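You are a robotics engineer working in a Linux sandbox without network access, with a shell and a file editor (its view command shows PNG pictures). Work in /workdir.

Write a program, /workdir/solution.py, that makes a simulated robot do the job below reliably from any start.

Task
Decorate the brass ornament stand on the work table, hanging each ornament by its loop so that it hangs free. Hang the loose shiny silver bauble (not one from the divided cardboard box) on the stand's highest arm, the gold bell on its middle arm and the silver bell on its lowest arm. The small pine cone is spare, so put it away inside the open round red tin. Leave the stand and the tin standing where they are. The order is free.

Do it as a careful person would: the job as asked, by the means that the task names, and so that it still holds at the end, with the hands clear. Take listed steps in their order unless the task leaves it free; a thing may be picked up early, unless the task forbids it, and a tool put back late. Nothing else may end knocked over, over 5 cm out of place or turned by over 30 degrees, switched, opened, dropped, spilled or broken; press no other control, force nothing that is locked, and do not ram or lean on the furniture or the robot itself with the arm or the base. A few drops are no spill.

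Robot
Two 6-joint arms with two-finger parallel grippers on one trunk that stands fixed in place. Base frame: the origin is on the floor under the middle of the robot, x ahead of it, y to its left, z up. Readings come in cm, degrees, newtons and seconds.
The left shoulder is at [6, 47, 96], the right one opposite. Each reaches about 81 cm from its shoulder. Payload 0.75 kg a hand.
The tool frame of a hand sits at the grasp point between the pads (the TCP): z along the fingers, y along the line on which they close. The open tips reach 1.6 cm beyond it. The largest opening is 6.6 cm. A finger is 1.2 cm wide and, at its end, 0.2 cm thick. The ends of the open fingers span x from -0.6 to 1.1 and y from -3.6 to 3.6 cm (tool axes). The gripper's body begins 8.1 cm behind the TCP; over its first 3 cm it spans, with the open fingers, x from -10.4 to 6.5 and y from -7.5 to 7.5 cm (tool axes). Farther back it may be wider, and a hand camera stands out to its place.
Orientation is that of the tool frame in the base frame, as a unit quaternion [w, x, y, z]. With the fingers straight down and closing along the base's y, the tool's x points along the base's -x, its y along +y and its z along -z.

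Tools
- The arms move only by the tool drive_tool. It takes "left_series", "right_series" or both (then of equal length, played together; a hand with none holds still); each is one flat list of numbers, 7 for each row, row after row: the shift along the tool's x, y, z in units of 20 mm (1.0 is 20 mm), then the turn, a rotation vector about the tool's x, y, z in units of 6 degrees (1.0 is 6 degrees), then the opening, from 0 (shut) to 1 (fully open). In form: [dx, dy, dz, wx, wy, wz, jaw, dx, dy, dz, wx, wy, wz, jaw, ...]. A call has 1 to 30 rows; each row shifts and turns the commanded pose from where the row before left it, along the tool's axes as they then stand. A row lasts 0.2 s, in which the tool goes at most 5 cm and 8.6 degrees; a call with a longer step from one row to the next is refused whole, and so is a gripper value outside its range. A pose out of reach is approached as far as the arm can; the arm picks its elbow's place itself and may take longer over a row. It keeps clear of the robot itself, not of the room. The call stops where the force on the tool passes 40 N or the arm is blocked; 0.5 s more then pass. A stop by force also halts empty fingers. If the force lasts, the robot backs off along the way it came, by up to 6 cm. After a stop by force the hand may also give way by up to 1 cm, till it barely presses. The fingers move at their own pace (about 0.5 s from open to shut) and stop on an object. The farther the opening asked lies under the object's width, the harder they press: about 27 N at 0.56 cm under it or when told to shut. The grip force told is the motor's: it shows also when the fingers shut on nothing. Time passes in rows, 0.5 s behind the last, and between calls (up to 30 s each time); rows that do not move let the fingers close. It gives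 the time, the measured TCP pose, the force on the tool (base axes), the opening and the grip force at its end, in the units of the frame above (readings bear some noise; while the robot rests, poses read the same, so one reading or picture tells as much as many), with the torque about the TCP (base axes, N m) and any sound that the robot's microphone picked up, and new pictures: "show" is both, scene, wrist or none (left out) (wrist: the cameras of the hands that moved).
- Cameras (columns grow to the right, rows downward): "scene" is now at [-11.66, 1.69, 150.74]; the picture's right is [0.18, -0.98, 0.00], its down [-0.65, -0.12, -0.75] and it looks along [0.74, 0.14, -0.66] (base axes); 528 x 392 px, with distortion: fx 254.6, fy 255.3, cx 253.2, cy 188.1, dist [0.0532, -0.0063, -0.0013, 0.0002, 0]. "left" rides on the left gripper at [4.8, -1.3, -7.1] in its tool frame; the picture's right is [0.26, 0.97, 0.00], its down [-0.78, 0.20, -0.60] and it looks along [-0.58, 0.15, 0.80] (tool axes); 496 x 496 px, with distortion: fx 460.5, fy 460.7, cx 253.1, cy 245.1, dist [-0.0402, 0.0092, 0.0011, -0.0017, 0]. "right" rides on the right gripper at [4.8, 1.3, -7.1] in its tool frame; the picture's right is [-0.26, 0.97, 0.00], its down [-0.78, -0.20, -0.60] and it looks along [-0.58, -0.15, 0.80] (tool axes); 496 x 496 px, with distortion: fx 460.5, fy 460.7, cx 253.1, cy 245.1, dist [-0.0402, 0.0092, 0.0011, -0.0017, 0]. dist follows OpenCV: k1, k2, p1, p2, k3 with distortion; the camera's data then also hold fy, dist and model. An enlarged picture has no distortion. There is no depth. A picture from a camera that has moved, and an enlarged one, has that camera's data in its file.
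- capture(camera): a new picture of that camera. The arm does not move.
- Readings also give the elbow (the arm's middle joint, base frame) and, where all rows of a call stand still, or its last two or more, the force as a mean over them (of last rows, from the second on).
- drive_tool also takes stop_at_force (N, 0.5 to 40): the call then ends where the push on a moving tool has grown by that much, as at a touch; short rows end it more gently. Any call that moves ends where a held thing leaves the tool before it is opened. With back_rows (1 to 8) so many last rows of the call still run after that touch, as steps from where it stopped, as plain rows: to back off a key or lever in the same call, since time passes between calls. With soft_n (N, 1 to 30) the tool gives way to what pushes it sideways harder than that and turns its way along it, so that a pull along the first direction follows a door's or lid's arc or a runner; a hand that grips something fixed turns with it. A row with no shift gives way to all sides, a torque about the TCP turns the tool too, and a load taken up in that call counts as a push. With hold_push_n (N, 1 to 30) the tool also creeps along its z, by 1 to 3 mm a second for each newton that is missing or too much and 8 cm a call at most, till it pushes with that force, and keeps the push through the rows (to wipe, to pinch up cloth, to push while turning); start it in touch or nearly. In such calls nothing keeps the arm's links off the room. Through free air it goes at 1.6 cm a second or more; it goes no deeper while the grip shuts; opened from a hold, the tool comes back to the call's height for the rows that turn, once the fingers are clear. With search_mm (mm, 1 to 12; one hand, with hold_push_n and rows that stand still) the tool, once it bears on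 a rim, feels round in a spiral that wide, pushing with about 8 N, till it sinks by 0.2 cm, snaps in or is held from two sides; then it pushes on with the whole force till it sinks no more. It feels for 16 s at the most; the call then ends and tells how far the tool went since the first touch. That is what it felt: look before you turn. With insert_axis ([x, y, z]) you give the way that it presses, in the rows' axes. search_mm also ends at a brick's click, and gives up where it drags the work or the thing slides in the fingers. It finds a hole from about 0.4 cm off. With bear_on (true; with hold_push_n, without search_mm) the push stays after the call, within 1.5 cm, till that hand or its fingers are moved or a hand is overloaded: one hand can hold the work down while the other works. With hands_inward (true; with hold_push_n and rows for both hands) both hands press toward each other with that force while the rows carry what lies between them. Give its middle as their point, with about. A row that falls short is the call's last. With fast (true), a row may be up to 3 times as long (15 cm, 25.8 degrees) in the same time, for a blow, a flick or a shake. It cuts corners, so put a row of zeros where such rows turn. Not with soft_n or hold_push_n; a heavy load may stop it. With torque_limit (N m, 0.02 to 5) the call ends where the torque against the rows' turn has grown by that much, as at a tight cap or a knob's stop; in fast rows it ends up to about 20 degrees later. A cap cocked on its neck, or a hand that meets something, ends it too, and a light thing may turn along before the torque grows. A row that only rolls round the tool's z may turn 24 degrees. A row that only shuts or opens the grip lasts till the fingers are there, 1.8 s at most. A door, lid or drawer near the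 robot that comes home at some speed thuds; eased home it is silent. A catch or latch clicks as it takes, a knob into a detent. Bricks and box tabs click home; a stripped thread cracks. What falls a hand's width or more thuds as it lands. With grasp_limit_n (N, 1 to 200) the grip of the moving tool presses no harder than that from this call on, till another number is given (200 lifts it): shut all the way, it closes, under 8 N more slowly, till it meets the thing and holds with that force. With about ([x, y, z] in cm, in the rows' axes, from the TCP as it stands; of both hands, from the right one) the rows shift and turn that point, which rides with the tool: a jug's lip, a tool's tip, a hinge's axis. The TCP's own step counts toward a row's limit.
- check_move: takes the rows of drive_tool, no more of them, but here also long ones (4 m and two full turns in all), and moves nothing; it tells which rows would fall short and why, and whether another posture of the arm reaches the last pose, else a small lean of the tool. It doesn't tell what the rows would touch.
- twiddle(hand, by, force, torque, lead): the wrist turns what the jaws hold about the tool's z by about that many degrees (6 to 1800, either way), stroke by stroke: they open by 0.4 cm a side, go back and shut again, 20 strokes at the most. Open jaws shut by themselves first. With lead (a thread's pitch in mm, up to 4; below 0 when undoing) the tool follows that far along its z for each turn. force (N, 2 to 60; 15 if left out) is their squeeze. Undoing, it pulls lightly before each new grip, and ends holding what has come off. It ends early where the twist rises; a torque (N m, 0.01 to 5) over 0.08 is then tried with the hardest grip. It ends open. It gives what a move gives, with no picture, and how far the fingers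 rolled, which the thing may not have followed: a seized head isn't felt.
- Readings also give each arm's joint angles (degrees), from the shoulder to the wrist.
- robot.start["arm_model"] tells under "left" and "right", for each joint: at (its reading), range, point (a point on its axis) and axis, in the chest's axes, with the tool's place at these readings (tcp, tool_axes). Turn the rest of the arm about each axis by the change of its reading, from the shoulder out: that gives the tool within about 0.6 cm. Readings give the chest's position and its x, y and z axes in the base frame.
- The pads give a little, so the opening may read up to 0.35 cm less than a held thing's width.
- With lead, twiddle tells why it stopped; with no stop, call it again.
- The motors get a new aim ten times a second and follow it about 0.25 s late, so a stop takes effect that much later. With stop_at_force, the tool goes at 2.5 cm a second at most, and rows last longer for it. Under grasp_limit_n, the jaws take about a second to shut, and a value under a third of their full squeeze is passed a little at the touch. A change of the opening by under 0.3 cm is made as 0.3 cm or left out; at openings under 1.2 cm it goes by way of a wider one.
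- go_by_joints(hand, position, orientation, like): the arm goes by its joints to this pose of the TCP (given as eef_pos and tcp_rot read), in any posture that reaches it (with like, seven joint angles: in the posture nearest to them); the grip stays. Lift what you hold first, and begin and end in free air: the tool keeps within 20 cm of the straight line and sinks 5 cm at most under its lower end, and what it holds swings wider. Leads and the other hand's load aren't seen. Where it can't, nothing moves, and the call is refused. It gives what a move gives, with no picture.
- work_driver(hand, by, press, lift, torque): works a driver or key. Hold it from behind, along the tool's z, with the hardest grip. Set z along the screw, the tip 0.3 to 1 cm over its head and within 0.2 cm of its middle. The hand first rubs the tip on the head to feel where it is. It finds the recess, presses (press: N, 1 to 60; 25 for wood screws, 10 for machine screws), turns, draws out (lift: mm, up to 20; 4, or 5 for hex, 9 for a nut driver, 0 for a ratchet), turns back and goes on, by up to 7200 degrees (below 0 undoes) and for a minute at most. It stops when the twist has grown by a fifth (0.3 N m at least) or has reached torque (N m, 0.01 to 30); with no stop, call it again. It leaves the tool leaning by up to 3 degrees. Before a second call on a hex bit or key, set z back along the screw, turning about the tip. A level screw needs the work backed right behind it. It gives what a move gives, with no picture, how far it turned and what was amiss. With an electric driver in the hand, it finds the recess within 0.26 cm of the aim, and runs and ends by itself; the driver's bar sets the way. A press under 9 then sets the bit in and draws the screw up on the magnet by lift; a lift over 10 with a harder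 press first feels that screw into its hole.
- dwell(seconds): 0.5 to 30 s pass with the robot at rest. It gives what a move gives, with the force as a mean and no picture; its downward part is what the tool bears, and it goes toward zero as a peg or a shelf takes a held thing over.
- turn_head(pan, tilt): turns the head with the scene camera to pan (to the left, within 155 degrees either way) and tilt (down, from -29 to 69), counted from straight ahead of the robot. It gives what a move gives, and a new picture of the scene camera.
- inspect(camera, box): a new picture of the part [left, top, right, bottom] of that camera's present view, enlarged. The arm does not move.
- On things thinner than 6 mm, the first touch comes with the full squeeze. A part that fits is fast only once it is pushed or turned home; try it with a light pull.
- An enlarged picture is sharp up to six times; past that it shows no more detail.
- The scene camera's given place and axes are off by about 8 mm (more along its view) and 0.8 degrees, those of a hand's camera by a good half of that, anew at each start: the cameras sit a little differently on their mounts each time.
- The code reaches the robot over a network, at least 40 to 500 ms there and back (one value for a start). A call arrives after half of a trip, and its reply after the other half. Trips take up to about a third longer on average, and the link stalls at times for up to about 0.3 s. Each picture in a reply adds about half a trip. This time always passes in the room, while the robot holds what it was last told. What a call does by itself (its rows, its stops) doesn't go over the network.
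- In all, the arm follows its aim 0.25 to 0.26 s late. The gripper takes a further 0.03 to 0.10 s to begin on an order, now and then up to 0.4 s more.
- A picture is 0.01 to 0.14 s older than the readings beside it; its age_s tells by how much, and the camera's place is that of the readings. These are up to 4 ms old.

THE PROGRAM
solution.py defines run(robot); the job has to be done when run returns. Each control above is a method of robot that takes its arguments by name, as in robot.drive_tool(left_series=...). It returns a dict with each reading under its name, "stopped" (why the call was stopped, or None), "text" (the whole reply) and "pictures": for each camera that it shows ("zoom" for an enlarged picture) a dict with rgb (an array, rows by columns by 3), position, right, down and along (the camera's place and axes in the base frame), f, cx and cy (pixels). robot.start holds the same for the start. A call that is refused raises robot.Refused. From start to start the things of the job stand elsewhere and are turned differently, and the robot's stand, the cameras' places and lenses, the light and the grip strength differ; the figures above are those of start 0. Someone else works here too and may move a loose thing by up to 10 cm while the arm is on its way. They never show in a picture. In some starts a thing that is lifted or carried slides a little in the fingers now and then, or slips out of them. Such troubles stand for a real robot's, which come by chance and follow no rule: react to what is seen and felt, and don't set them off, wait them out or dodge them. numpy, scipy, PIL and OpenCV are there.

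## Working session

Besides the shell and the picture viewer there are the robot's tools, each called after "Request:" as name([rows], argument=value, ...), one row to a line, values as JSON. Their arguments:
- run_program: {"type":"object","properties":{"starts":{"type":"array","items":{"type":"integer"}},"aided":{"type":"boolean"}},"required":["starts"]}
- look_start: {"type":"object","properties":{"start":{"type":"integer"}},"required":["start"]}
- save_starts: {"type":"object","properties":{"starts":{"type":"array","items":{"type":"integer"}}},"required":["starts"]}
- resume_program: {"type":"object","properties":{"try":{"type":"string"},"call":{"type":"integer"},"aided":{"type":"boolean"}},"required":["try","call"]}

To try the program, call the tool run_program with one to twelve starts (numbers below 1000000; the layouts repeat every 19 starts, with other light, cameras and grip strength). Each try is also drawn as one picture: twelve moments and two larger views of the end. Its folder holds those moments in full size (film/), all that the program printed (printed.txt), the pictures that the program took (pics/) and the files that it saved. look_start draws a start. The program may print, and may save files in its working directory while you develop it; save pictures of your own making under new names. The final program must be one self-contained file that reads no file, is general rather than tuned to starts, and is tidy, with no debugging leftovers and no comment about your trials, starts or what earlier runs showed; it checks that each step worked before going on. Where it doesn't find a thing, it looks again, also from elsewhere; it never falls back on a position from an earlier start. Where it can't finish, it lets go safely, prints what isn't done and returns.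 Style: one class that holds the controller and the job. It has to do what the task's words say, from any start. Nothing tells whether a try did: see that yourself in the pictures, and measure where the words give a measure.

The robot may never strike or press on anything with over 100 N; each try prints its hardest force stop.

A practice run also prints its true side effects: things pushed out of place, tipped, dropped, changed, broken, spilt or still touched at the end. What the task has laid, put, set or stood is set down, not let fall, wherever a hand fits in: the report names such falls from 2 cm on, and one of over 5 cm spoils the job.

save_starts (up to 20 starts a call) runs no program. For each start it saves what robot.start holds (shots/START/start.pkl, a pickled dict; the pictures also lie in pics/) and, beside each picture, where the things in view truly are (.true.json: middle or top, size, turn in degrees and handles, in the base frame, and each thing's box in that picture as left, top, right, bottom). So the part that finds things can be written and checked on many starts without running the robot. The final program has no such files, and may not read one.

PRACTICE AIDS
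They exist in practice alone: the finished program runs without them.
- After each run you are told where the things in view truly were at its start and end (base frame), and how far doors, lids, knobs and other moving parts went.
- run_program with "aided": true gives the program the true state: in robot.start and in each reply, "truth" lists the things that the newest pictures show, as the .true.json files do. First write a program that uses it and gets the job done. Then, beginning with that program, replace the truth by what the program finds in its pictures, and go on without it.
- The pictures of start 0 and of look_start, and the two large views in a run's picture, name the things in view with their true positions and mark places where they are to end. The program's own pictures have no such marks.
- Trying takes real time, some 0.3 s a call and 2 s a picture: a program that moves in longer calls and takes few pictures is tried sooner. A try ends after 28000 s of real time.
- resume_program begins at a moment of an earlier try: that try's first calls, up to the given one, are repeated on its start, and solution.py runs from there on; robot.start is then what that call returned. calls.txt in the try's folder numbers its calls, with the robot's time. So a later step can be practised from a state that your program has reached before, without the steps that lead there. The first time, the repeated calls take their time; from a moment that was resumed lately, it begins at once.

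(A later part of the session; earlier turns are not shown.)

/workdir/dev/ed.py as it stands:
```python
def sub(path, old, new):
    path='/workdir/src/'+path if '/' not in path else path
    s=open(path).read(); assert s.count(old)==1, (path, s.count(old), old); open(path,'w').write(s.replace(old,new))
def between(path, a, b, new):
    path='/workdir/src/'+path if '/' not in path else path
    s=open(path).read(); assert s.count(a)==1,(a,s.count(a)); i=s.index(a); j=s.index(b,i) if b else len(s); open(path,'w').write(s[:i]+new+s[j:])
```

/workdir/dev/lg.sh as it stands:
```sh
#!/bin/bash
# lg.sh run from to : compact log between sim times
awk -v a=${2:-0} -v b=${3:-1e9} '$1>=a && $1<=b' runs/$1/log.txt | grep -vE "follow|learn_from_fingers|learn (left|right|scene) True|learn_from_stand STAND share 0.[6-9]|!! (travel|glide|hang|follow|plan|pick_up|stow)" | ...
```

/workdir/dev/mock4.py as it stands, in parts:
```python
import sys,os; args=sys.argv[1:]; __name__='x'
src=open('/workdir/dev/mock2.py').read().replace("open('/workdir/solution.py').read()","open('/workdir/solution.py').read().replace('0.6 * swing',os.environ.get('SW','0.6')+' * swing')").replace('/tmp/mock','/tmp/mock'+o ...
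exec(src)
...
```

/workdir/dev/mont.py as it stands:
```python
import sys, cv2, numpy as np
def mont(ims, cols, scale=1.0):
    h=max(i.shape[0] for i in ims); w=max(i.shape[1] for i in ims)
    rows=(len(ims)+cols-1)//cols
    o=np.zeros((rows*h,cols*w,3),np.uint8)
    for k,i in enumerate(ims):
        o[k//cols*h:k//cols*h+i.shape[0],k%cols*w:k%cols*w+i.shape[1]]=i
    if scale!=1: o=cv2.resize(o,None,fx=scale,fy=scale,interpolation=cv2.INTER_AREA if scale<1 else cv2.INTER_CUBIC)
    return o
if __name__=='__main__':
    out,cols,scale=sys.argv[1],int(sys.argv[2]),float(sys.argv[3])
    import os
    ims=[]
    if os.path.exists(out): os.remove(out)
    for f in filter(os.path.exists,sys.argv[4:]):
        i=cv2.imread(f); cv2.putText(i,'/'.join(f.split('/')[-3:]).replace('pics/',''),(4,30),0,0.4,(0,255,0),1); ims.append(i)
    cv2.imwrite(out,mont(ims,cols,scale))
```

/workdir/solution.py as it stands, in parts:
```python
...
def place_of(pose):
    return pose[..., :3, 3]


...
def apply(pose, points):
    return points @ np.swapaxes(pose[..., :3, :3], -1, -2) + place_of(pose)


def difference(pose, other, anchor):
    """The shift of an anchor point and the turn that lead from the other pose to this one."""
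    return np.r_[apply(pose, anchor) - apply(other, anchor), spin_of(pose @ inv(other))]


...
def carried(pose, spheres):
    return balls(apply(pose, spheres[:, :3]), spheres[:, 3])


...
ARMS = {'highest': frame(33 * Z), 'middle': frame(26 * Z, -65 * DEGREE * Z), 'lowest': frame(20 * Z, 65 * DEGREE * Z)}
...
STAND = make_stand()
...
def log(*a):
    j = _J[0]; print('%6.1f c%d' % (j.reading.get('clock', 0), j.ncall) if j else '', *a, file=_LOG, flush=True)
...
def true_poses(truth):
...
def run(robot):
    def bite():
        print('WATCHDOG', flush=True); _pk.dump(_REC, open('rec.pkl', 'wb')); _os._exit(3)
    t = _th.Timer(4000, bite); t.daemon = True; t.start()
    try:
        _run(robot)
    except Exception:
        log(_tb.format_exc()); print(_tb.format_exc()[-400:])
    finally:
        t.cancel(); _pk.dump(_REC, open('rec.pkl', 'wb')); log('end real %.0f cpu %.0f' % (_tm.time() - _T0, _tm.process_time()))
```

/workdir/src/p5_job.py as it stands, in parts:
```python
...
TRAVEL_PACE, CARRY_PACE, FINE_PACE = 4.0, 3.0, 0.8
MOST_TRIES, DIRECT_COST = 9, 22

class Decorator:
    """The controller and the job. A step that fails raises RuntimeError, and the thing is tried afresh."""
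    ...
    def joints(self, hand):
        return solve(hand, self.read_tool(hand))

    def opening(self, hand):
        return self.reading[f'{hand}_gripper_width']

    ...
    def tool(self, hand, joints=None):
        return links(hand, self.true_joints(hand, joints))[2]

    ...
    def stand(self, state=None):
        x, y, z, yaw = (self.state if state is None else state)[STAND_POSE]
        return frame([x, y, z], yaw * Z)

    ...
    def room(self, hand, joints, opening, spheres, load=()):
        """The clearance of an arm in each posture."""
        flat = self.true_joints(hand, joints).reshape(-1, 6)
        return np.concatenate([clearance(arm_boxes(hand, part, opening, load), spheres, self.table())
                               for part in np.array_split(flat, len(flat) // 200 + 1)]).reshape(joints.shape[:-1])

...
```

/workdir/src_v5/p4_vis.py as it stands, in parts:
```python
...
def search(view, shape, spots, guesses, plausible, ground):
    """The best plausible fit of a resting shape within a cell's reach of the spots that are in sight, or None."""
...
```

Request:
run_program(starts=[119,124,125,126,127,128,129,130,131,132,133,134])

```text
start 119: the program ran to its end; ended at 539 s after 171 calls; force stops 0; side effects: none; picture: runs/016_start119/film.png
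truly, at the start (base frame, cm): shiny silver bauble middle [69.3, 21.3, 78.1], turned 135.0 degrees; top arm of the stand top [48.8, 3.5, 109.2], turned -135.0 degrees; gold bell ornament middle [58.0, 12.7, 80.6], turned 135.0 degrees; middle arm of the stand top [56.1, 5.2, 102.2], turned 160.0 degrees; silver bell ornament middle [38.5, -7.2, 80.6], turned 68.0 degrees; low arm of the stand top [47.2, -3.8, 96.2], turned -70.0 degrees; pine cone ornament middle [34.9, -14.4, 81.0], turned -133.0 degrees; round tin middle [47.7, -24.0, 78.7], turned 11.0 degrees
truly, at the end (base frame, cm): shiny silver bauble middle [47.4, 4.2, 104.2], turned 49.0 degrees; top arm of the stand top [48.2, 3.4, 109.2], turned -132.0 degrees; gold bell ornament middle [55.4, 5.1, 98.0], turned 143.0 degrees; middle arm of the stand top [55.5, 5.4, 102.2], turned 163.0 degrees; silver bell ornament middle [46.4, -4.3, 92.0], turned 96.0 degrees; low arm of the stand top [47.0, -4.0, 96.2], turned -67.0 degrees; pine cone ornament middle [47.7, -23.8, 81.4], turned -136.0 degrees; round tin middle [47.7, -24.0, 78.7], turned 11.0 degrees
truly, parts that move: right back drawer slides from 0 (shut) to 320 (open) mm: 0 at the start, 0 to 0 on the way, 0 at the end
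silver bell: the left arm stopped: stopped in row 8 (left hand): the held thing left the tool; the commanded pose is now the measured one

start 124: the program ran to its end; ended at 462 s after 157 calls; force stops 0; side effects: none; picture: runs/016_start124/film.png
truly, at the start (base frame, cm): shiny silver bauble middle [76.4, 28.3, 78.1], turned 135.0 degrees; top arm of the stand top [55.9, 10.6, 109.2], turned -135.0 degrees; gold bell ornament middle [66.4, 20.3, 80.6], turned 126.0 degrees; middle arm of the stand top [63.2, 12.2, 102.2], turned 160.0 degrees; silver bell ornament middle [47.3, -3.3, 80.6], turned -123.0 degrees; low arm of the stand top [54.2, 3.3, 96.2], turned -70.0 degrees; pine cone ornament middle [47.9, -14.4, 81.0], turned 142.0 degrees; round tin middle [59.4, -23.8, 78.7], turned 70.0 degrees
truly, at the end (base frame, cm): shiny silver bauble middle [55.4, 11.1, 104.2], turned 33.0 degrees; top arm of the stand top [55.9, 10.6, 109.2], turned -135.0 degrees; gold bell ornament middle [63.2, 12.0, 98.0], turned 127.0 degrees; middle arm of the stand top [63.3, 12.2, 102.2], turned 160.0 degrees; silver bell ornament middle [54.1, 3.2, 92.0], turned -62.0 degrees; low arm of the stand top [54.3, 3.3, 96.2], turned -70.0 degrees; pine cone ornament middle [59.2, -24.0, 81.4], turned 122.0 degrees; round tin middle [59.4, -23.8, 78.7], turned 70.0 degrees
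truly, parts that move: right back drawer slides from 0 (shut) to 320 (open) mm: 0 at the start, 0 to 0 on the way, 0 at the end

start 125: the program ran to its end; ended at 469 s after 159 calls; force stops 0; side effects: none; picture: runs/016_start125/film.png
truly, at the start (base frame, cm): shiny silver bauble middle [76.4, 28.3, 78.1], turned 135.0 degrees; top arm of the stand top [55.9, 10.6, 109.2], turned -135.0 degrees; gold bell ornament middle [65.8, 21.8, 80.6], turned 43.0 degrees; middle arm of the stand top [63.2, 12.2, 102.2], turned 160.0 degrees; silver bell ornament middle [46.0, 0.7, 80.6], turned 135.0 degrees; low arm of the stand top [54.2, 3.3, 96.2], turned -70.0 degrees; pine cone ornament middle [44.6, -8.1, 81.0], turned 65.0 degrees; round tin middle [57.5, -23.0, 78.7], turned -173.0 degrees
truly, at the end (base frame, cm): shiny silver bauble middle [55.4, 11.1, 104.2], turned 43.0 degrees; top arm of the stand top [55.9, 10.6, 109.2], turned -135.0 degrees; gold bell ornament middle [63.2, 12.3, 98.0], turned -24.0 degrees; middle arm of the stand top [63.2, 12.2, 102.2], turned 160.0 degrees; silver bell ornament middle [53.7, 3.1, 92.0], turned 121.0 degrees; low arm of the stand top [54.2, 3.3, 96.2], turned -70.0 degrees; pine cone ornament middle [57.5, -22.9, 81.4], turned 44.0 degrees; round tin middle [57.5, -23.0, 78.7], turned -173.0 degrees
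truly, parts that move: right back drawer slides from 0 (shut) to 320 (open) mm: 0 at the start, 0 to 0 on the way, 0 at the end

start 126: the program ran to its end; ended at 414 s after 153 calls; force stops 0; side effects: none; picture: runs/016_start126/film.png
truly, at the start (base frame, cm): shiny silver bauble middle [72.9, 24.8, 78.1], turned 135.0 degrees; top arm of the stand top [52.3, 7.1, 109.2], turned -135.0 degrees; gold bell ornament middle [61.5, 16.3, 80.6], turned 135.0 degrees; middle arm of the stand top [59.7, 8.7, 102.2], turned 160.0 degrees; silver bell ornament middle [41.9, -3.5, 80.6], turned 27.0 degrees; low arm of the stand top [50.7, -0.3, 96.2], turned -70.0 degrees; pine cone ornament middle [39.2, -12.0, 81.0], turned 54.0 degrees; round tin middle [59.8, -26.1, 78.7], turned 26.0 degrees
truly, at the end (base frame, cm): shiny silver bauble middle [52.0, 6.9, 104.2], turned 46.0 degrees; top arm of the stand top [51.9, 7.0, 109.2], turned -133.0 degrees; gold bell ornament middle [59.2, 8.9, 98.0], turned 138.0 degrees; middle arm of the stand top [59.2, 8.9, 102.2], turned 162.0 degrees; silver bell ornament middle [50.9, -0.3, 92.0], turned 106.0 degrees; low arm of the stand top [50.6, -0.4, 96.2], turned -68.0 degrees; pine cone ornament middle [59.9, -26.1, 81.4], turned 12.0 degrees; round tin middle [59.8, -26.1, 78.7], turned 26.0 degrees
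truly, parts that move: right back drawer slides from 0 (shut) to 320 (open) mm: 0 at the start, 0 to 0 on the way, 0 at the end

start 127: the program ran to its end; ended at 407 s after 148 calls; force stops 0; side effects: none; picture: runs/016_start127/film.png
truly, at the start (base frame, cm): shiny silver bauble middle [65.8, 17.7, 78.1], turned 135.0 degrees; top arm of the stand top [45.3, 0.0, 109.2], turned -135.0 degrees; gold bell ornament middle [54.4, 9.2, 80.6], turned 135.0 degrees; middle arm of the stand top [52.6, 1.6, 102.2], turned 160.0 degrees; silver bell ornament middle [35.4, -9.9, 80.6], turned 135.0 degrees; low arm of the stand top [43.6, -7.3, 96.2], turned -70.0 degrees; pine cone ornament middle [34.6, -19.4, 81.0], turned 35.0 degrees; round tin middle [51.6, -29.3, 78.7], turned -87.0 degrees; brass ornament stand middle [49.0, -3.7, 95.2], turned -45.0 degrees
truly, at the end (base frame, cm): shiny silver bauble middle [45.1, 0.2, 104.2], turned 33.0 degrees; top arm of the stand top [45.3, 0.0, 109.2], turned -135.0 degrees; gold bell ornament middle [52.7, 1.9, 98.0], turned 140.0 degrees; middle arm of the stand top [52.6, 1.6, 102.2], turned 160.0 degrees; silver bell ornament middle [43.9, -7.2, 92.0], turned 134.0 degrees; low arm of the stand top [43.6, -7.3, 96.2], turned -70.0 degrees; pine cone ornament middle [51.3, -29.2, 81.4], turned -1.0 degrees; round tin middle [51.6, -29.3, 78.7], turned -87.0 degrees
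truly, parts that move: right back drawer slides from 0 (shut) to 320 (open) mm: 0 at the start, 0 to 0 on the way, 0 at the end

start 128: the program ran to its end; ended at 405 s after 151 calls; force stops 0; side effects: none; picture: runs/016_start128/film.png
truly, at the start (base frame, cm): shiny silver bauble middle [76.4, 28.3, 78.1], turned 135.0 degrees; top arm of the stand top [55.9, 10.6, 109.2], turned -135.0 degrees; gold bell ornament middle [67.7, 19.9, 80.6], turned -134.0 degrees; middle arm of the stand top [63.2, 12.2, 102.2], turned 160.0 degrees; silver bell ornament middle [46.0, 0.7, 80.6], turned 135.0 degrees; low arm of the stand top [54.2, 3.3, 96.2], turned -70.0 degrees; pine cone ornament middle [52.0, -7.6, 81.0], turned -83.0 degrees; round tin middle [60.0, -19.7, 78.7], turned -138.0 degrees
truly, at the end (base frame, cm): shiny silver bauble middle [55.8, 10.4, 104.2], turned 42.0 degrees; top arm of the stand top [55.5, 10.5, 109.2], turned -133.0 degrees; gold bell ornament middle [62.8, 12.2, 98.0], turned 180.0 degrees; middle arm of the stand top [62.8, 12.4, 102.2], turned 162.0 degrees; silver bell ornament middle [53.7, 2.7, 92.2], turned 111.0 degrees; low arm of the stand top [54.1, 3.2, 96.2], turned -68.0 degrees; pine cone ornament middle [59.5, -19.6, 81.4], turned -105.0 degrees; round tin middle [60.0, -19.7, 78.7], turned -138.0 degrees
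truly, parts that move: right back drawer slides from 0 (shut) to 320 (open) mm: 0 at the start, 0 to 0 on the way, 0 at the end

start 129: the program ran to its end; ended at 383 s after 146 calls; force stops 0; side effects: none; picture: runs/016_start129/film.png
truly, at the start (base frame, cm): shiny silver bauble middle [72.9, 24.8, 78.1], turned 135.0 degrees; top arm of the stand top [52.3, 7.1, 109.2], turned -135.0 degrees; gold bell ornament middle [62.2, 17.7, 80.6], turned -40.0 degrees; middle arm of the stand top [59.7, 8.7, 102.2], turned 160.0 degrees; silver bell ornament middle [42.4, -2.8, 80.6], turned 135.0 degrees; low arm of the stand top [50.7, -0.3, 96.2], turned -70.0 degrees; pine cone ornament middle [38.7, -10.3, 81.0], turned 56.0 degrees; round tin middle [51.8, -24.7, 78.7], turned 179.0 degrees
truly, at the end (base frame, cm): shiny silver bauble middle [52.5, 6.9, 104.3], turned 17.0 degrees; top arm of the stand top [52.3, 7.1, 109.2], turned -135.0 degrees; gold bell ornament middle [59.6, 8.5, 98.0], turned -39.0 degrees; middle arm of the stand top [59.7, 8.7, 102.2], turned 160.0 degrees; silver bell ornament middle [50.4, -0.4, 92.0], turned 144.0 degrees; low arm of the stand top [50.7, -0.3, 96.2], turned -70.0 degrees; pine cone ornament middle [51.7, -24.5, 81.4], turned 59.0 degrees; round tin middle [51.8, -24.7, 78.7], turned 179.0 degrees
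truly, parts that move: right back drawer slides from 0 (shut) to 320 (open) mm: 0 at the start, 0 to 0 on the way, 0 at the end

start 130: the program ran to its end; ended at 422 s after 146 calls; force stops 0; side effects: none; picture: runs/016_start130/film.png
truly, at the start (base frame, cm): shiny silver bauble middle [69.3, 21.3, 78.1], turned 135.0 degrees; top arm of the stand top [48.8, 3.5, 109.2], turned -135.0 degrees; gold bell ornament middle [58.0, 12.7, 80.6], turned 135.0 degrees; middle arm of the stand top [56.1, 5.2, 102.2], turned 160.0 degrees; silver bell ornament middle [38.9, -6.4, 80.6], turned 135.0 degrees; low arm of the stand top [47.2, -3.8, 96.2], turned -70.0 degrees; pine cone ornament middle [37.1, -14.6, 81.0], turned 157.0 degrees; round tin middle [55.0, -27.4, 78.7], turned -81.0 degrees
truly, at the end (base frame, cm): shiny silver bauble middle [49.0, 4.0, 104.3], turned 27.0 degrees; top arm of the stand top [49.1, 3.9, 109.2], turned -136.0 degrees; gold bell ornament middle [56.3, 5.1, 98.0], turned 140.0 degrees; middle arm of the stand top [56.4, 5.5, 102.2], turned 159.0 degrees; silver bell ornament middle [47.1, -3.5, 92.0], turned 146.0 degrees; low arm of the stand top [47.4, -3.4, 96.2], turned -71.0 degrees; pine cone ornament middle [54.8, -27.6, 81.4], turned 120.0 degrees; round tin middle [55.0, -27.4, 78.7], turned -81.0 degrees
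truly, parts that move: right back drawer slides from 0 (shut) to 320 (open) mm: 0 at the start, 0 to 0 on the way, 0 at the end

start 131: the program ran to its end; ended at 592 s after 202 calls; force stops 0; side effects: none; picture: runs/016_start131/film.png
truly, at the start (base frame, cm): shiny silver bauble middle [76.4, 28.3, 78.1], turned 135.0 degrees; top arm of the stand top [55.9, 10.6, 109.2], turned -135.0 degrees; gold bell ornament middle [66.0, 21.5, 80.6], turned 141.0 degrees; middle arm of the stand top [63.2, 12.2, 102.2], turned 160.0 degrees; silver bell ornament middle [46.0, 0.7, 80.6], turned 135.0 degrees; low arm of the stand top [54.2, 3.3, 96.2], turned -70.0 degrees; pine cone ornament middle [41.6, -8.4, 81.0], turned 123.0 degrees; round tin middle [57.2, -17.7, 78.7], turned -33.0 degrees
truly, at the end (base frame, cm): shiny silver bauble middle [55.5, 11.0, 104.2], turned 59.0 degrees; top arm of the stand top [55.9, 10.6, 109.2], turned -135.0 degrees; gold bell ornament middle [63.4, 12.7, 98.0], turned 3.0 degrees; middle arm of the stand top [63.2, 12.2, 102.2], turned 160.0 degrees; silver bell ornament middle [53.9, 3.1, 92.0], turned 138.0 degrees; low arm of the stand top [54.2, 3.3, 96.2], turned -70.0 degrees; pine cone ornament middle [57.2, -17.5, 81.4], turned 91.0 degrees; round tin middle [57.2, -17.7, 78.7], turned -33.0 degrees
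truly, parts that move: right back drawer slides from 0 (shut) to 320 (open) mm: 0 at the start, 0 to 0 on the way, 0 at the end
gold bell: the left arm stopped: stopped in row 11 (left hand): the held thing left the tool; the commanded pose is now the measured one

start 132: the program ran to its end; ended at 413 s after 154 calls; force stops 0; side effects: none; picture: runs/016_start132/film.png
truly, at the start (base frame, cm): shiny silver bauble middle [76.4, 28.3, 78.1], turned 135.0 degrees; top arm of the stand top [55.9, 10.6, 109.2], turned -135.0 degrees; gold bell ornament middle [65.1, 19.8, 80.6], turned 135.0 degrees; middle arm of the stand top [63.2, 12.2, 102.2], turned 160.0 degrees; silver bell ornament middle [46.0, 0.7, 80.6], turned 135.0 degrees; low arm of the stand top [54.2, 3.3, 96.2], turned -70.0 degrees; pine cone ornament middle [45.5, -11.8, 81.0], turned 53.0 degrees; round tin middle [57.1, -16.7, 78.7], turned 103.0 degrees
truly, at the end (base frame, cm): shiny silver bauble middle [55.8, 10.5, 104.2], turned 45.0 degrees; top arm of the stand top [55.8, 10.6, 109.2], turned -135.0 degrees; gold bell ornament middle [63.0, 11.9, 98.0], turned 137.0 degrees; middle arm of the stand top [63.1, 12.3, 102.2], turned 160.0 degrees; silver bell ornament middle [53.8, 2.8, 92.2], turned 120.0 degrees; low arm of the stand top [54.2, 3.2, 96.2], turned -70.0 degrees; pine cone ornament middle [57.2, -16.6, 81.4], turned 61.0 degrees; round tin middle [57.1, -16.7, 78.7], turned 103.0 degrees
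truly, parts that move: right back drawer slides from 0 (shut) to 320 (open) mm: 0 at the start, 0 to 0 on the way, 0 at the end

start 133: the program ran to its end; ended at 459 s after 164 calls; force stops 0; side effects: none; picture: runs/016_start133/film.png
truly, at the start (base frame, cm): shiny silver bauble middle [69.3, 21.3, 78.1], turned 135.0 degrees; top arm of the stand top [48.8, 3.5, 109.2], turned -135.0 degrees; gold bell ornament middle [56.9, 15.7, 80.6], turned 132.0 degrees; middle arm of the stand top [56.1, 5.2, 102.2], turned 160.0 degrees; silver bell ornament middle [38.9, -6.4, 80.6], turned 135.0 degrees; low arm of the stand top [47.2, -3.8, 96.2], turned -70.0 degrees; pine cone ornament middle [36.3, -13.1, 81.0], turned -46.0 degrees; round tin middle [59.0, -19.5, 78.7], turned -41.0 degrees
truly, at the end (base frame, cm): shiny silver bauble middle [48.6, 3.7, 104.3], turned 68.0 degrees; top arm of the stand top [48.8, 3.5, 109.2], turned -135.0 degrees; gold bell ornament middle [56.3, 5.5, 98.0], turned 151.0 degrees; middle arm of the stand top [56.1, 5.2, 102.2], turned 160.0 degrees; silver bell ornament middle [46.9, -4.0, 92.0], turned 100.0 degrees; low arm of the stand top [47.2, -3.9, 96.2], turned -70.0 degrees; pine cone ornament middle [58.8, -19.3, 81.4], turned -89.0 degrees; round tin middle [59.0, -19.5, 78.7], turned -41.0 degrees
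truly, parts that move: right back drawer slides from 0 (shut) to 320 (open) mm: 0 at the start, 0 to 0 on the way, 0 at the end
silver bell: the silver bell is not where it was

start 134: the program ran to its end; ended at 661 s after 259 calls; force stops 0; side effects: none; picture: runs/016_start134/film.png
truly, at the start (base frame, cm): shiny silver bauble middle [76.4, 28.3, 78.1], turned 135.0 degrees; top arm of the stand top [55.9, 10.6, 109.2], turned -135.0 degrees; gold bell ornament middle [69.2, 18.5, 80.6], turned 126.0 degrees; middle arm of the stand top [63.2, 12.2, 102.2], turned 160.0 degrees; silver bell ornament middle [46.0, 0.7, 80.6], turned 135.0 degrees; low arm of the stand top [54.2, 3.3, 96.2], turned -70.0 degrees; pine cone ornament middle [48.5, -7.6, 81.0], turned -40.0 degrees; round tin middle [68.0, -15.4, 78.7], turned 118.0 degrees
truly, at the end (base frame, cm): shiny silver bauble middle [55.8, 11.2, 104.2], turned 46.0 degrees; top arm of the stand top [56.2, 10.7, 109.2], turned -137.0 degrees; gold bell ornament middle [63.4, 11.6, 98.0], turned 122.0 degrees; middle arm of the stand top [63.6, 12.1, 102.2], turned 158.0 degrees; silver bell ornament middle [53.2, 3.0, 92.0], turned 71.0 degrees; low arm of the stand top [54.4, 3.4, 96.2], turned -72.0 degrees; pine cone ornament middle [67.5, -15.7, 81.4], turned 46.0 degrees; round tin middle [68.0, -15.4, 78.7], turned 118.0 degrees
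truly, parts that move: right back drawer slides from 0 (shut) to 320 (open) mm: 0 at the start, 0 to 0 on the way, 0 at the end
pine cone: the right arm stopped: stopped in row 10 (right hand): the held thing left the tool; the commanded pose is now the measured one
pine cone: the right arm stopped: stopped in row 10 (right hand): the held thing left the tool; the commanded pose is now the measured one
pine cone: the left arm stopped: stopped in row 4 (left hand): the held thing left the tool; the commanded pose is now the measured one
pine cone: the left arm stopped: stopped in row 5 (left hand): the held thing left the tool; the commanded pose is now the measured one
```

```bash
cd /workdir; W=215 dev/lg.sh 016_start134 330 661 | grep -E "plan|jaw|STOPPED|search|go_and_see|let_go|set_down" | cut -c1-200
```

```text
331.9 c115 70 go_and_see CONE 0.67 w0.46 s1.00 n 1 at [48.29 -7.59 76.15] axis [0 -0 1]
331.9 c115 plan pine cone right True cost 10.6 | pick head 9 pitch 50 | goal head 18 pitch 50 tilt 0 q [51 41 88 -53 31 88] [28 56 54 -12 31 22] cpu 0.9
345.5 c122 jaw right 0 -> 4.32 11.6
348.6 c123 STOPPED drive_tool stopped in row 10 (right hand): the held thing left the tool; the commanded pose is now the measured one | clock: 348.6 left_eef_pos: [30.44, 58.54, 122.32] left_tcp_rot:
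350.4 c124 jaw right 0 -> 0.0 0.2
350.4 c124 let_go right pine cone
352.6 c125 jaw right 6.6 -> 6.6 0.0
360.1 c131 75 search CONE 0.75 w0.64 s1.00 n 1 scene spots 101 at [52.15 -5.51 78.96] axis [0.97 0.15 -0.19] tint [-1.2 0.03 -0.04]
360.1 c131 plan pine cone right False cost 23.6 | pick head 44 pitch 64 | goal head 116 pitch 64 tilt 101 q [39 54 58 5 41 7] [33 53 61 31 65 -81] cpu 1.1
371.4 c133 76 go_and_see CONE 0.70 w0.49 s1.00 n 1 at [52.07 -5.68 79] axis [0.97 0.19 -0.18]
371.4 c133 plan pine cone right False cost 22.6 | pick head 45 pitch 63 | goal head 117 pitch 63 tilt 100 q [39 54 60 6 39 4] [33 53 60 32 66 -84] cpu 1.2
378.1 c135 jaw right 6.0 -> 5.91 0.1
385.6 c140 jaw right 0 -> 5.07 12.6
388.8 c141 STOPPED drive_tool stopped in row 10 (right hand): the held thing left the tool; the commanded pose is now the measured one | clock: 388.8 left_eef_pos: [30.41, 58.55, 122.29] left_tcp_rot:
390.6 c142 jaw right 0 -> 0.09 0.0
390.6 c142 let_go right pine cone
392.8 c143 jaw right 6.6 -> 6.57 0.0
401.1 c150 81 search CONE NONE scene spots 101
401.1 c150 82 search CONE 0.71 w0.69 s1.00 n 1 scene spots 101 at [48.23 3.02 79.18] axis [0.88 -0.4 -0.26] tint [-1.1 -0.02 -0.05]
401.1 c150 plan pine cone left False cost 39.9 | pick head -10 pitch 50 | goal head -10 pitch 50 tilt 105 q [55 53 68 -50 36 -99] [59 58 57 -46 43 -101] cpu 0.6
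417.0 c153 83 go_and_see CONE 0.69 w0.25 s0.87 n 1 at [50.94 2.3 76.26] axis [0.01 0 1]
417.0 c153 plan pine cone left False cost 5.8 | pick head 5 pitch 40 | goal head 5 pitch 40 tilt 0 q [59 57 62 -62 51 95] [65 53 69 -63 54 102] cpu 1.0
436.6 c161 jaw left 0 -> 4.44 11.2
438.8 c162 STOPPED drive_tool stopped in row 4 (left hand): the held thing left the tool; the commanded pose is now the measured one | clock: 438.8 left_eef_pos: [50.51, 0.39, 83.42] left_tcp_rot: [0.
440.6 c163 jaw left 0 -> 0.0 24.9
440.6 c163 let_go left pine cone
442.8 c164 jaw left 6.6 -> 6.6 0.0
453.1 c171 88 search CONE NONE scene spots 101
453.1 c171 89 search CONE 0.65 w0.63 s1.00 n 1 scene spots 101 at [47.67 3.71 78.89] axis [0.87 -0.46 -0.18] tint [-1.09 -0.02 -0.05]
453.1 c171 plan pine cone left False cost 25.6 | pick head -17 pitch 39 | goal head -17 pitch 39 tilt 100 q [55 49 82 -85 27 113] [60 54 72 -74 32 104] cpu 0.6
469.1 c174 90 go_and_see CONE 0.74 w0.68 s1.00 n 1 at [47.43 2.67 78.96] axis [0.92 -0.26 -0.3]
469.1 c174 plan pine cone left False cost 26.4 | pick head 8 pitch 49 | goal head -16 pitch 49 tilt 107 q [58 59 56 -49 54 -102] [57 47 80 -57 29 -109] cpu 1.9
485.6 c177 jaw left 6.0 -> 5.91 0.2
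499.7 c186 STOPPED drive_tool stopped in row 5 (left hand): the held thing left the tool; the commanded pose is now the measured one | clock: 499.7 left_eef_pos: [49.22, 1.55, 78.25] left_tcp_rot: [-0
513.5 c190 jaw left 6.6 -> 6.6 0.0
513.5 c194 plan pine cone left False cost 47.2 | pick head -17 pitch 64 | goal head -17 pitch 64 tilt 124 q [51 53 62 -23 43 -95] [57 48 72 -27 41 -84] cpu 0.7
522.5 c196 96 go_and_see CONE 0.74 w0.75 s1.00 n 1 at [53.35 0.48 78.6] axis [-0.66 0.74 -0.12]
522.5 c196 plan pine cone left False cost 27.6 | pick head -32 pitch 36 | goal head -72 pitch 45 tilt 0 q [50 48 88 -127 15 140] [44 43 89 69 20 116] cpu 0.9
535.3 c199 jaw left 6.0 -> 5.91 0.1
548.4 c207 jaw left 0 -> 4.35 12.5
564.5 c210 set_down left pine cone
572.9 c214 let_go left pine cone
574.9 c215 jaw left 6.0 -> 6.03 0.0
588.4 c219 jaw left 6.6 -> 6.6 0.0
588.4 c223 plan pine cone right True cost 9.9 | pick head 29 pitch 50 | goal head 21 pitch 50 tilt 0 q [55 43 84 -45 22 67] [28 56 54 -7 30 15] cpu 1.0
598.8 c226 102 go_and_see CONE 0.70 w0.73 s1.00 n 1 at [45.07 0.1 76.22] axis [-0 -0 1]
598.8 c226 plan pine cone right True cost 9.9 | pick head 30 pitch 50 | goal head 21 pitch 50 tilt 0 q [55 44 83 -44 22 65] [28 56 54 -7 30 15] cpu 0.8
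618.8 c235 jaw right 0 -> 4.35 12.2
629.7 c242 set_down right pine cone
635.1 c244 let_go right pine cone
637.1 c245 jaw right 5.62 -> 5.64 0.1
649.1 c248 jaw right 6.6 -> 6.6 0.1
```

```bash
cd /workdir; for s in 119 126 128 130 134; do echo == $s; grep -E "learn (scene|left|right) (True|False).*stand| hang |let_go|grip " runs/016_start$s/log.txt | sed -E 's/offs.*stand/stand/; s/change \[[^]]*\]//; s/ +/ /g' | awk '$1>100' | python3 -c "
import sys,re
last=None;ctx=[]
for l in sys.stdin:
    m=re.search(r'stand \[(.*)\]',l)
    if m:
        v=[float(x) for x in m[1].split()]
        if last and (abs(v[0]-last[0])+abs(v[1]-last[1])>.18 or abs(v[3]-last[3])>.7): print(*ctx[-3:],l,sep='',end='')
        last=v
    else: ctx.append('    '+l)
"; done
```

```text
== 119
     163.9 c45 locate 34 measure_grip BELL share 0.62 wire 0.43 seen 0.66 n 1 d [ 0.5 0.8 -0.2 -2. 3.3 -4.9]
     163.9 c45 grip True loop in arm [ 8.53 -0.35 0.06]
     167.8 c46 let_go left gold bell
 186.1 c54 learn scene True stand [ 54.48 -1.38 76.13 137.03]
     266.9 c77 locate 48 measure_grip BAUBLE share 0.71 wire 0.73 seen 0.82 n 1 d [ 0.2 -0.1 -0. -0.2 -0.3 0.6]
     266.9 c77 grip True loop in arm [ 7.23 -0.22 0.34]
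     270.8 c78 let_go left silver bauble
 295.8 c87 learn scene True stand [ 54.42 -1.31 76.11 137.49]
     433.4 c129 grip True loop in arm [7.18 0.6 0.24]
     437.0 c130 let_go right silver bell
     506.3 c156 let_go right pine cone
 533.0 c170 learn left True stand [ 53.92 -0.77 76.01 138.23]
== 126
     148.8 c46 locate 34 measure_grip BELL share 0.62 wire 0.51 seen 0.66 n 1 d [ 0.4 0.4 -0.3 -1.9 1.2 -0.3]
     148.8 c46 grip True loop in arm [ 8.23 -0.25 0.19]
     151.8 c47 let_go left gold bell
 168.9 c55 learn scene True stand [ 56.79 2.24 76.09 136.48]
     238.8 c78 grip True loop in arm [7.83 0.55 0.49]
     242.1 c79 let_go left silver bauble
     306.3 c102 hang right silver bell
 306.3 c103 learn left True stand [ 56.59 2.4 76.06 137.13]
== 128
     157.3 c51 locate 37 measure_grip BELL share 0.69 wire 0.73 seen 0.54 n 1 d [ 0.2 0.4 -0.2 -0. -0.9 3.4]
     157.3 c51 grip True loop in arm [8.07 0.05 0.18]
     160.4 c52 let_go left gold bell
 178.2 c60 learn scene True stand [ 61.21 5.84 76.07 135.74]
== 130
     324.3 c104 locate 61 measure_grip BELL share 0.79 wire 0.74 seen 0.46 n 1 d [-0.1 -0. -0. 0.5 0.5 -0.8]
     324.3 c104 grip True loop in arm [ 7.6 -0.14 0.44]
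     327.5 c105 let_go right silver bell
 349.8 c115 learn scene True stand [ 53.76 -1.21 76.22 134.37]
== 134
     148.4 c46 locate 36 measure_grip BELL share 0.62 wire 0.48 seen 0.64 n 1 d [-0.6 1. -0.4 -0.8 1.3 -3.2]
     148.4 c46 grip True loop in arm [ 8.44 0.81 -0.24]
     151.4 c47 let_go left gold bell
 170.5 c56 learn scene True stand [ 60.51 5.41 76.09 133.42]
     148.4 c46 grip True loop in arm [ 8.44 0.81 -0.24]
     151.4 c47 let_go left gold bell
     207.3 c67 hang left silver bauble
 207.3 c68 learn right True stand [ 60.6 5.5 76.12 133.71]
```

```bash
cd /workdir; for s in 119 126 128 134 124 125 127 129 131 132 133; do echo == $s; grep -E "plan gold" runs/016_start$s/log.txt | tail -1 | sed -E 's/.*\| goal/goal/; s/ +/ /g' | cut -c1-130;  awk '/hang left gold/{f=1} f{print} /let_go left gold/{if(f){n=1}} n{n++} n>4{exit}' runs/016_start$s/log.txt | grep -E "follow left 0\.[58]|grip True" | tail -4 | sed -E 's/dq.*tcp/tcp/; s/change \[[^]]*\]//; s/ +/ /g' | tr '\n' '|'; echo; done
```

```text
== 119
goal head -76 pitch 38 yz 0.00 xz -0.79 tilt 0 yaw 20 hold [-0.4 0.3 3.1] q [ 23. 56. 68. 64. 46. -104.] [ 31. 42. 57. 44. 50. -68
 163.9 c44 follow left 0.8 tcp [ 0.02 0.2 -0.09] w 3.25| 163.9 c45 grip True loop in arm [ 8.53 -0.35 0.06]| 167.8 c46 follow left 0.5 tcp [0.24 0.25 0.12] w 3.25| 174.1 c48 follow left 0.8 tcp [0.05 0.01 0.26] w 6.54|
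== 126
goal head -76 pitch 38 yz 0.00 xz -0.79 tilt 0 yaw 20 hold [-0.4 0.3 3.1] q [ 16. 58. 63. 68. 49. -103.] [ 24. 44. 54. 52. 53. -71
 148.8 c45 follow left 0.8 tcp [0.13 0.27 0.11] w 3.30| 148.8 c46 grip True loop in arm [ 8.23 -0.25 0.19]| 151.8 c47 follow left 0.5 tcp [0.25 0.28 0.26] w 3.30| 157.4 c49 follow left 0.8 tcp [-0.13 -0.12 0.18] w 6.60|
== 128
goal head -74 pitch 24 yz 0.04 xz -0.91 tilt 14 yaw 29 hold [ 0. -0.5 3.1] q [ 19. 57. 67. 69. 19. -81.] [ 19. 50. 51. 67. 55. -88
 157.3 c50 follow left 0.8 tcp [ 0.13 0.41 -0.05] w 3.20| 157.3 c51 grip True loop in arm [8.07 0.05 0.18]| 160.4 c52 follow left 0.5 tcp [0.04 0.09 0.03] w 3.20| 166.1 c54 follow left 0.8 tcp [-0.04 -0.02 0.13] w 6.60|
== 134
goal head -54 pitch 33 yz -0.15 xz -0.83 tilt 10 yaw 39 hold [-0.5 -0.1 3.1] q [ 21. 59. 61. 60. 19. -78.] [ 26. 38. 67. 48. 30. -
 148.4 c45 follow left 0.8 tcp [ 0.13 0.28 -0.23] w 3.33| 148.4 c46 grip True loop in arm [ 8.44 0.81 -0.24]| 151.4 c47 follow left 0.5 tcp [-0.21 -0.07 -0.05] w 3.33| 157.1 c49 follow left 0.8 tcp [ 0.01 -0.04 0.23] w 6.60|
== 124
goal head -67 pitch 31 yz -0.13 xz -0.85 tilt 10 yaw 29 hold [-0.5 0.1 3.1] q [ 14. 61. 57. 64. 44. -94.] [ 21. 44. 57. 58. 47. -6
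 187.2 c50 follow left 0.8 tcp [0.26 0.34 0.21] w 3.71| 187.2 c51 grip True loop in arm [8.13 0.22 0.47]| 190.6 c52 follow left 0.5 tcp [-0.25 -0.27 -0.04] w 3.71| 196.9 c54 follow left 0.8 tcp [0.3 0.22 0.1 ] w 6.59|
== 125
goal head -69 pitch 32 yz 0.01 xz -0.85 tilt 14 yaw 0 hold [ 0.3 -0.3 3. ] q [ 28. 52. 72. -54. 20. 68.] [ 21. 46. 53. 55. 49. -77
 185.3 c47 follow left 0.8 tcp [0.12 0.16 0.01] w 3.52| 185.3 c48 grip True loop in arm [7.96 0.08 0.34]| 188.7 c49 follow left 0.5 tcp [-0.02 -0.05 -0.26] w 3.52| 194.7 c51 follow left 0.8 tcp [-0.03 -0.06 0.18] w 6.60|
== 127
goal head -76 pitch 38 yz 0.00 xz -0.79 tilt 0 yaw 20 hold [-0.4 0.3 3.1] q [ 27. 51. 78. 76. 37. -109.] [ 35. 38. 66. 48. 41. -67
 151.0 c46 follow left 0.8 tcp [-0.01 -0.02 0.14] w 3.71| 151.0 c48 grip True loop in arm [ 7.47 -0.04 0.2 ]| 154.9 c49 follow left 0.5 tcp [-0.09 0.04 -0.13] w 3.71| 161.2 c51 follow left 0.8 tcp [ 0.07 -0.02 0.13] w 6.61|
== 129
goal head -71 pitch 32 yz 0.14 xz -0.84 tilt 10 yaw 20 hold [-0.4 0.3 3.1] q [ 17. 57. 65. 63. 45. -97.] [ 26. 42. 62. 55. 44. -82
 145.3 c46 follow left 0.8 tcp [0.09 0.11 0.17] w 3.70| 145.3 c47 grip True loop in arm [ 8.22 -0.38 0.43]| 148.5 c48 follow left 0.5 tcp [0.23 0.16 0.08] w 3.70| 154.6 c50 follow left 0.8 tcp [-0.01 0.05 0.05] w 6.57|
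== 131
goal head -76 pitch 16 yz 0.05 xz -0.96 tilt 14 yaw 39 hold [-0. -0.5 3.2] q [ 19. 63. 58. 86. 26. -99.] [ 18. 51. 54. 82. 56. -99

== 132
goal head -69 pitch 31 yz -0.12 xz -0.85 tilt 10 yaw 20 hold [-0.4 0.2 3.1] q [ 14. 60. 59. 64. 45. -95.] [ 21. 46. 55. 58. 50. -6
 152.3 c47 follow left 0.8 tcp [0.22 0.37 0.37] w 3.56| 152.3 c48 grip True loop in arm [8.27 0.16 0.63]| 155.6 c49 follow left 0.5 tcp [-0.21 -0.17 -0.04] w 3.56| 162.2 c51 follow left 0.8 tcp [ 0.12 -0.03 0.1 ] w 6.56|
== 133
goal head -72 pitch 32 yz 0.15 xz -0.83 tilt 10 yaw 10 hold [-0.3 0.3 3.1] q [ 19. 58. 63. 58. 60. -107.] [ 30. 40. 65. 55. 42. -8
 135.7 c43 follow left 0.8 tcp [-0.08 0.04 -0.12] w 3.50| 135.7 c45 grip True loop in arm [7.21 0.12 0.29]| 139.4 c46 follow left 0.5 tcp [ 0.15 0.01 -0.07] w 3.50| 145.6 c48 follow left 0.8 tcp [0.01 0.06 0.12] w 6.61|
```

```bash
cd /workdir; python3 dev/mont.py v/m.png 4 1 runs/016_start119/o03[24]_0_measure*.jpg runs/016_start126/o03[24]_0_measure*.jpg runs/016_start128/o03[57]_0_measure*.jpg runs/016_start134/o03[46]_0_measure*.jpg; sed -n 44,50p runs/016_start119/calls.txt | cut -c1-200; ls runs/016_start119/pics | head -40
```

```text
44 163.9 s drive_tool
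45 164.4 s capture
46 167.8 s drive_tool
47 170.2 s drive_tool
48 174.1 s drive_tool
49 180.6 s drive_tool
50 186.1 s drive_tool
000_left.json
000_left.png
000_right.json
000_right.png
000_scene.json
000_scene.png
004_scene.json
004_scene.png
005_zoom.json
005_zoom.png
006_zoom.json
006_zoom.png
007_zoom.json
007_zoom.png
008_zoom.json
008_zoom.png
011_left.json
011_left.png
014_left.json
014_left.png
018_left.json
018_left.png
024_right.json
024_right.png
027_right.json
027_right.png
030_right.json
030_right.png
033_zoom.json
033_zoom.png
034_zoom.json
034_zoom.png
035_zoom.json
035_zoom.png
036_zoom.json
036_zoom.png
040_left.json
040_left.png
044_left.json
044_left.png
```

View /workdir/v/m.png

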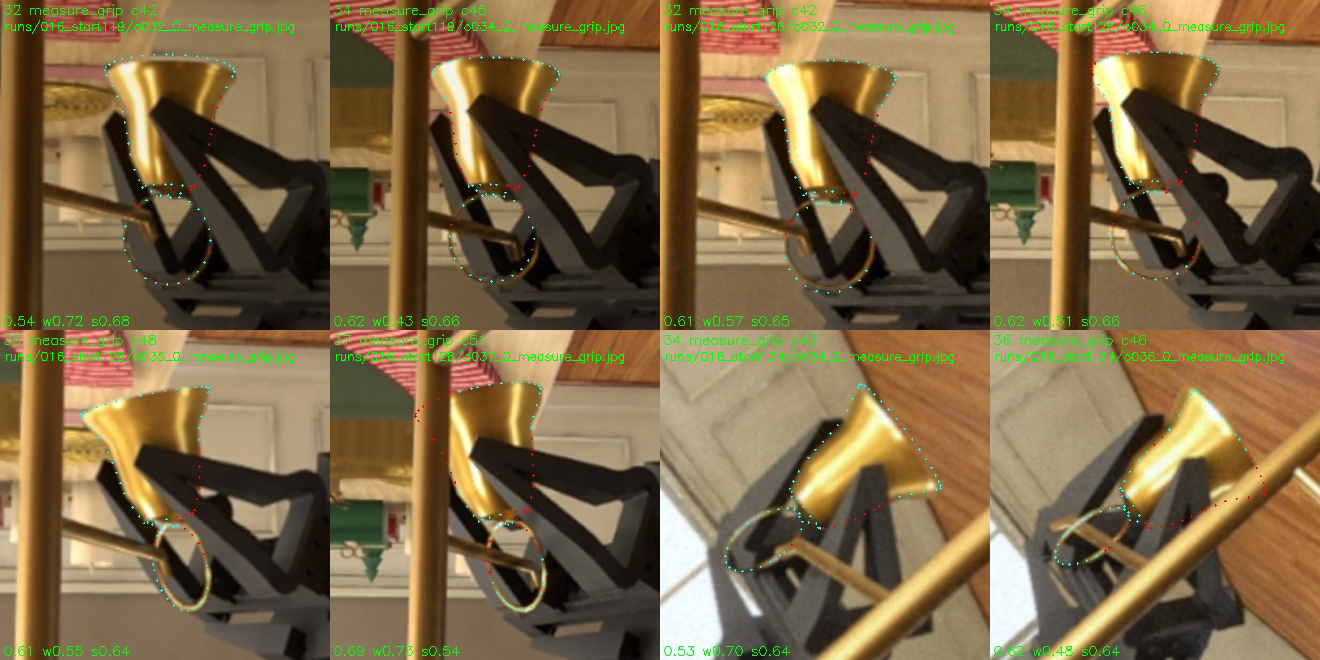

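```bash
cd /workdir; cat > dev/nudge.py <<'E'


# ======== dev only: logs the stand's true pose after every move near it
_drive = Decorator.drive
def _watching(self, hand, commands, **k):
    r = _drive(self, hand, commands, **k)
    if any(t.placed and not t.done and t.arm for t in self.things) and norm((place_of(self.tool(hand)) - place_of(self.stand()))[:2]) < 20:
        before = self.truth['stand']; T = self.robot.capture(camera='scene')['truth']; self.truth.update(true_poses(T))
        t = [t for t in self.things if t.placed and not t.done and t.arm][0]; A = self.truth['stand'] @ ARMS[t.arm]
        who = [f.name for f in _tb.extract_stack() if f.name in ('glide', 'move_loop', 'set_jaw', 'let_go', 'travel', 'settle')]
        P = self.truth[t.name]; B = self.stand() @ ARMS[t.arm]
        log('NUDGE', t.name, '/'.join(who), difference(self.truth['stand'], before, 0 * Z)[[0, 1, 5]] * [1, 1, 57.3], 'true loop', apply(inv(A) @ P, t.shape.loop * Z), 'axis', (inv(A) @ P)[:3, 2], 'est', apply(inv(B) @ self.tool(hand) @ t.grip, t.shape.loop * Z), 'room %.2f' % self.room(hand, self.joints(hand), self.opening(hand), carried(self.stand(), STAND.solid)))
    return r
Decorator.drive = _watching
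_handle = Decorator.handle
def _only(self, thing):
    if thing.name != 'gold bell': raise KeyError('enough')
    return _handle(self, thing)
Decorator.handle = _only
E
python3 - <<'E'
import sys; sys.path.insert(0,'/workdir/dev')
from ed import *
sub('p5_job.py','MOST_TRIES, DIRECT_COST = 9, 22','MOST_TRIES, DIRECT_COST = 12, 22')
E
dev/build.sh hooks nudge; sed -i "s/log(_tb.format_exc()); print(_tb.format_exc()\[-400:\])/log(_tb.format_exc()); print(_tb.format_exc()[-20:])/" solution.py
```

```text
1693 solution.py
```

Request:
run_program(starts=[119,126,128,134], aided=true)

```text
start 119: the program ran to its end; ended at 198 s after 62 calls; force stops 0; side effects: none; picture: runs/017_start119/film.png
truly, at the start (base frame, cm): shiny silver bauble middle [69.3, 21.3, 78.1], turned 135.0 degrees; top arm of the stand top [48.8, 3.5, 109.2], turned -135.0 degrees; gold bell ornament middle [58.0, 12.7, 80.6], turned 135.0 degrees; middle arm of the stand top [56.1, 5.2, 102.2], turned 160.0 degrees; silver bell ornament middle [38.5, -7.2, 80.6], turned 68.0 degrees; low arm of the stand top [47.2, -3.8, 96.2], turned -70.0 degrees; pine cone ornament middle [34.9, -14.4, 81.0], turned -133.0 degrees; round tin middle [47.7, -24.0, 78.7], turned 11.0 degrees
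truly, at the end (base frame, cm): shiny silver bauble middle [69.3, 21.3, 78.1], turned 135.0 degrees; top arm of the stand top [48.1, 3.4, 109.2], turned -132.0 degrees; gold bell ornament middle [55.4, 5.4, 98.0], turned 142.0 degrees; middle arm of the stand top [55.4, 5.4, 102.2], turned 163.0 degrees; silver bell ornament middle [38.5, -7.2, 80.6], turned 68.0 degrees; low arm of the stand top [46.9, -4.1, 96.2], turned -67.0 degrees; pine cone ornament middle [34.9, -14.4, 81.0], turned -133.0 degrees; round tin middle [47.7, -24.0, 78.7], turned 11.0 degrees
truly, parts that move: right back drawer slides from 0 (shut) to 320 (open) mm: 0 at the start, 0 to 0 on the way, 0 at the end

KeyError: 'enough'

start 126: the program ran to its end; ended at 162 s after 58 calls; force stops 0; side effects: none; picture: runs/017_start126/film.png
truly, at the start (base frame, cm): shiny silver bauble middle [72.9, 24.8, 78.1], turned 135.0 degrees; top arm of the stand top [52.3, 7.1, 109.2], turned -135.0 degrees; gold bell ornament middle [61.5, 16.3, 80.6], turned 135.0 degrees; middle arm of the stand top [59.7, 8.7, 102.2], turned 160.0 degrees; silver bell ornament middle [41.9, -3.5, 80.6], turned 27.0 degrees; low arm of the stand top [50.7, -0.3, 96.2], turned -70.0 degrees; pine cone ornament middle [39.2, -12.0, 81.0], turned 54.0 degrees; round tin middle [59.8, -26.1, 78.7], turned 26.0 degrees
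truly, at the end (base frame, cm): shiny silver bauble middle [72.9, 24.8, 78.1], turned 135.0 degrees; top arm of the stand top [52.1, 7.0, 109.2], turned -134.0 degrees; gold bell ornament middle [59.3, 8.7, 98.0], turned 142.0 degrees; middle arm of the stand top [59.4, 8.8, 102.2], turned 161.0 degrees; silver bell ornament middle [41.9, -3.5, 80.6], turned 27.0 degrees; low arm of the stand top [50.6, -0.4, 96.2], turned -69.0 degrees; pine cone ornament middle [39.2, -12.0, 81.0], turned 54.0 degrees; round tin middle [59.8, -26.1, 78.7], turned 26.0 degrees
truly, parts that move: right back drawer slides from 0 (shut) to 320 (open) mm: 0 at the start, 0 to 0 on the way, 0 at the end

KeyError: 'enough'

start 128: the program ran to its end; ended at 183 s after 61 calls; force stops 0; side effects: none; picture: runs/017_start128/film.png
truly, at the start (base frame, cm): shiny silver bauble middle [76.4, 28.3, 78.1], turned 135.0 degrees; top arm of the stand top [55.9, 10.6, 109.2], turned -135.0 degrees; gold bell ornament middle [67.7, 19.9, 80.6], turned -134.0 degrees; middle arm of the stand top [63.2, 12.2, 102.2], turned 160.0 degrees; silver bell ornament middle [46.0, 0.7, 80.6], turned 135.0 degrees; low arm of the stand top [54.2, 3.3, 96.2], turned -70.0 degrees; pine cone ornament middle [52.0, -7.6, 81.0], turned -83.0 degrees; round tin middle [60.0, -19.7, 78.7], turned -138.0 degrees
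truly, at the end (base frame, cm): shiny silver bauble middle [76.4, 28.3, 78.1], turned 135.0 degrees; top arm of the stand top [55.8, 10.6, 109.2], turned -135.0 degrees; gold bell ornament middle [63.3, 12.6, 98.0], turned -174.0 degrees; middle arm of the stand top [63.2, 12.3, 102.2], turned 160.0 degrees; silver bell ornament middle [46.0, 0.7, 80.6], turned 135.0 degrees; low arm of the stand top [54.2, 3.3, 96.2], turned -70.0 degrees; pine cone ornament middle [52.0, -7.6, 81.0], turned -83.0 degrees; round tin middle [60.0, -19.7, 78.7], turned -138.0 degrees
truly, parts that move: right back drawer slides from 0 (shut) to 320 (open) mm: 0 at the start, 0 to 0 on the way, 0 at the end

KeyError: 'enough'

start 134: the program ran to its end; ended at 172 s after 61 calls; force stops 0; side effects: none; picture: runs/017_start134/film.png
truly, at the start (base frame, cm): shiny silver bauble middle [76.4, 28.3, 78.1], turned 135.0 degrees; top arm of the stand top [55.9, 10.6, 109.2], turned -135.0 degrees; gold bell ornament middle [69.2, 18.5, 80.6], turned 126.0 degrees; middle arm of the stand top [63.2, 12.2, 102.2], turned 160.0 degrees; silver bell ornament middle [46.0, 0.7, 80.6], turned 135.0 degrees; low arm of the stand top [54.2, 3.3, 96.2], turned -70.0 degrees; pine cone ornament middle [48.5, -7.6, 81.0], turned -40.0 degrees; round tin middle [68.0, -15.4, 78.7], turned 118.0 degrees
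truly, at the end (base frame, cm): shiny silver bauble middle [76.4, 28.3, 78.1], turned 135.0 degrees; top arm of the stand top [55.9, 10.6, 109.2], turned -135.0 degrees; gold bell ornament middle [63.2, 12.4, 98.0], turned 123.0 degrees; middle arm of the stand top [63.2, 12.2, 102.2], turned 160.0 degrees; silver bell ornament middle [46.0, 0.7, 80.6], turned 135.0 degrees; low arm of the stand top [54.2, 3.3, 96.2], turned -70.0 degrees; pine cone ornament middle [48.5, -7.6, 81.0], turned -40.0 degrees; round tin middle [68.0, -15.4, 78.7], turned 118.0 degrees
truly, parts that move: right back drawer slides from 0 (shut) to 320 (open) mm: 0 at the start, 0 to 0 on the way, 0 at the end

KeyError: 'enough'
```

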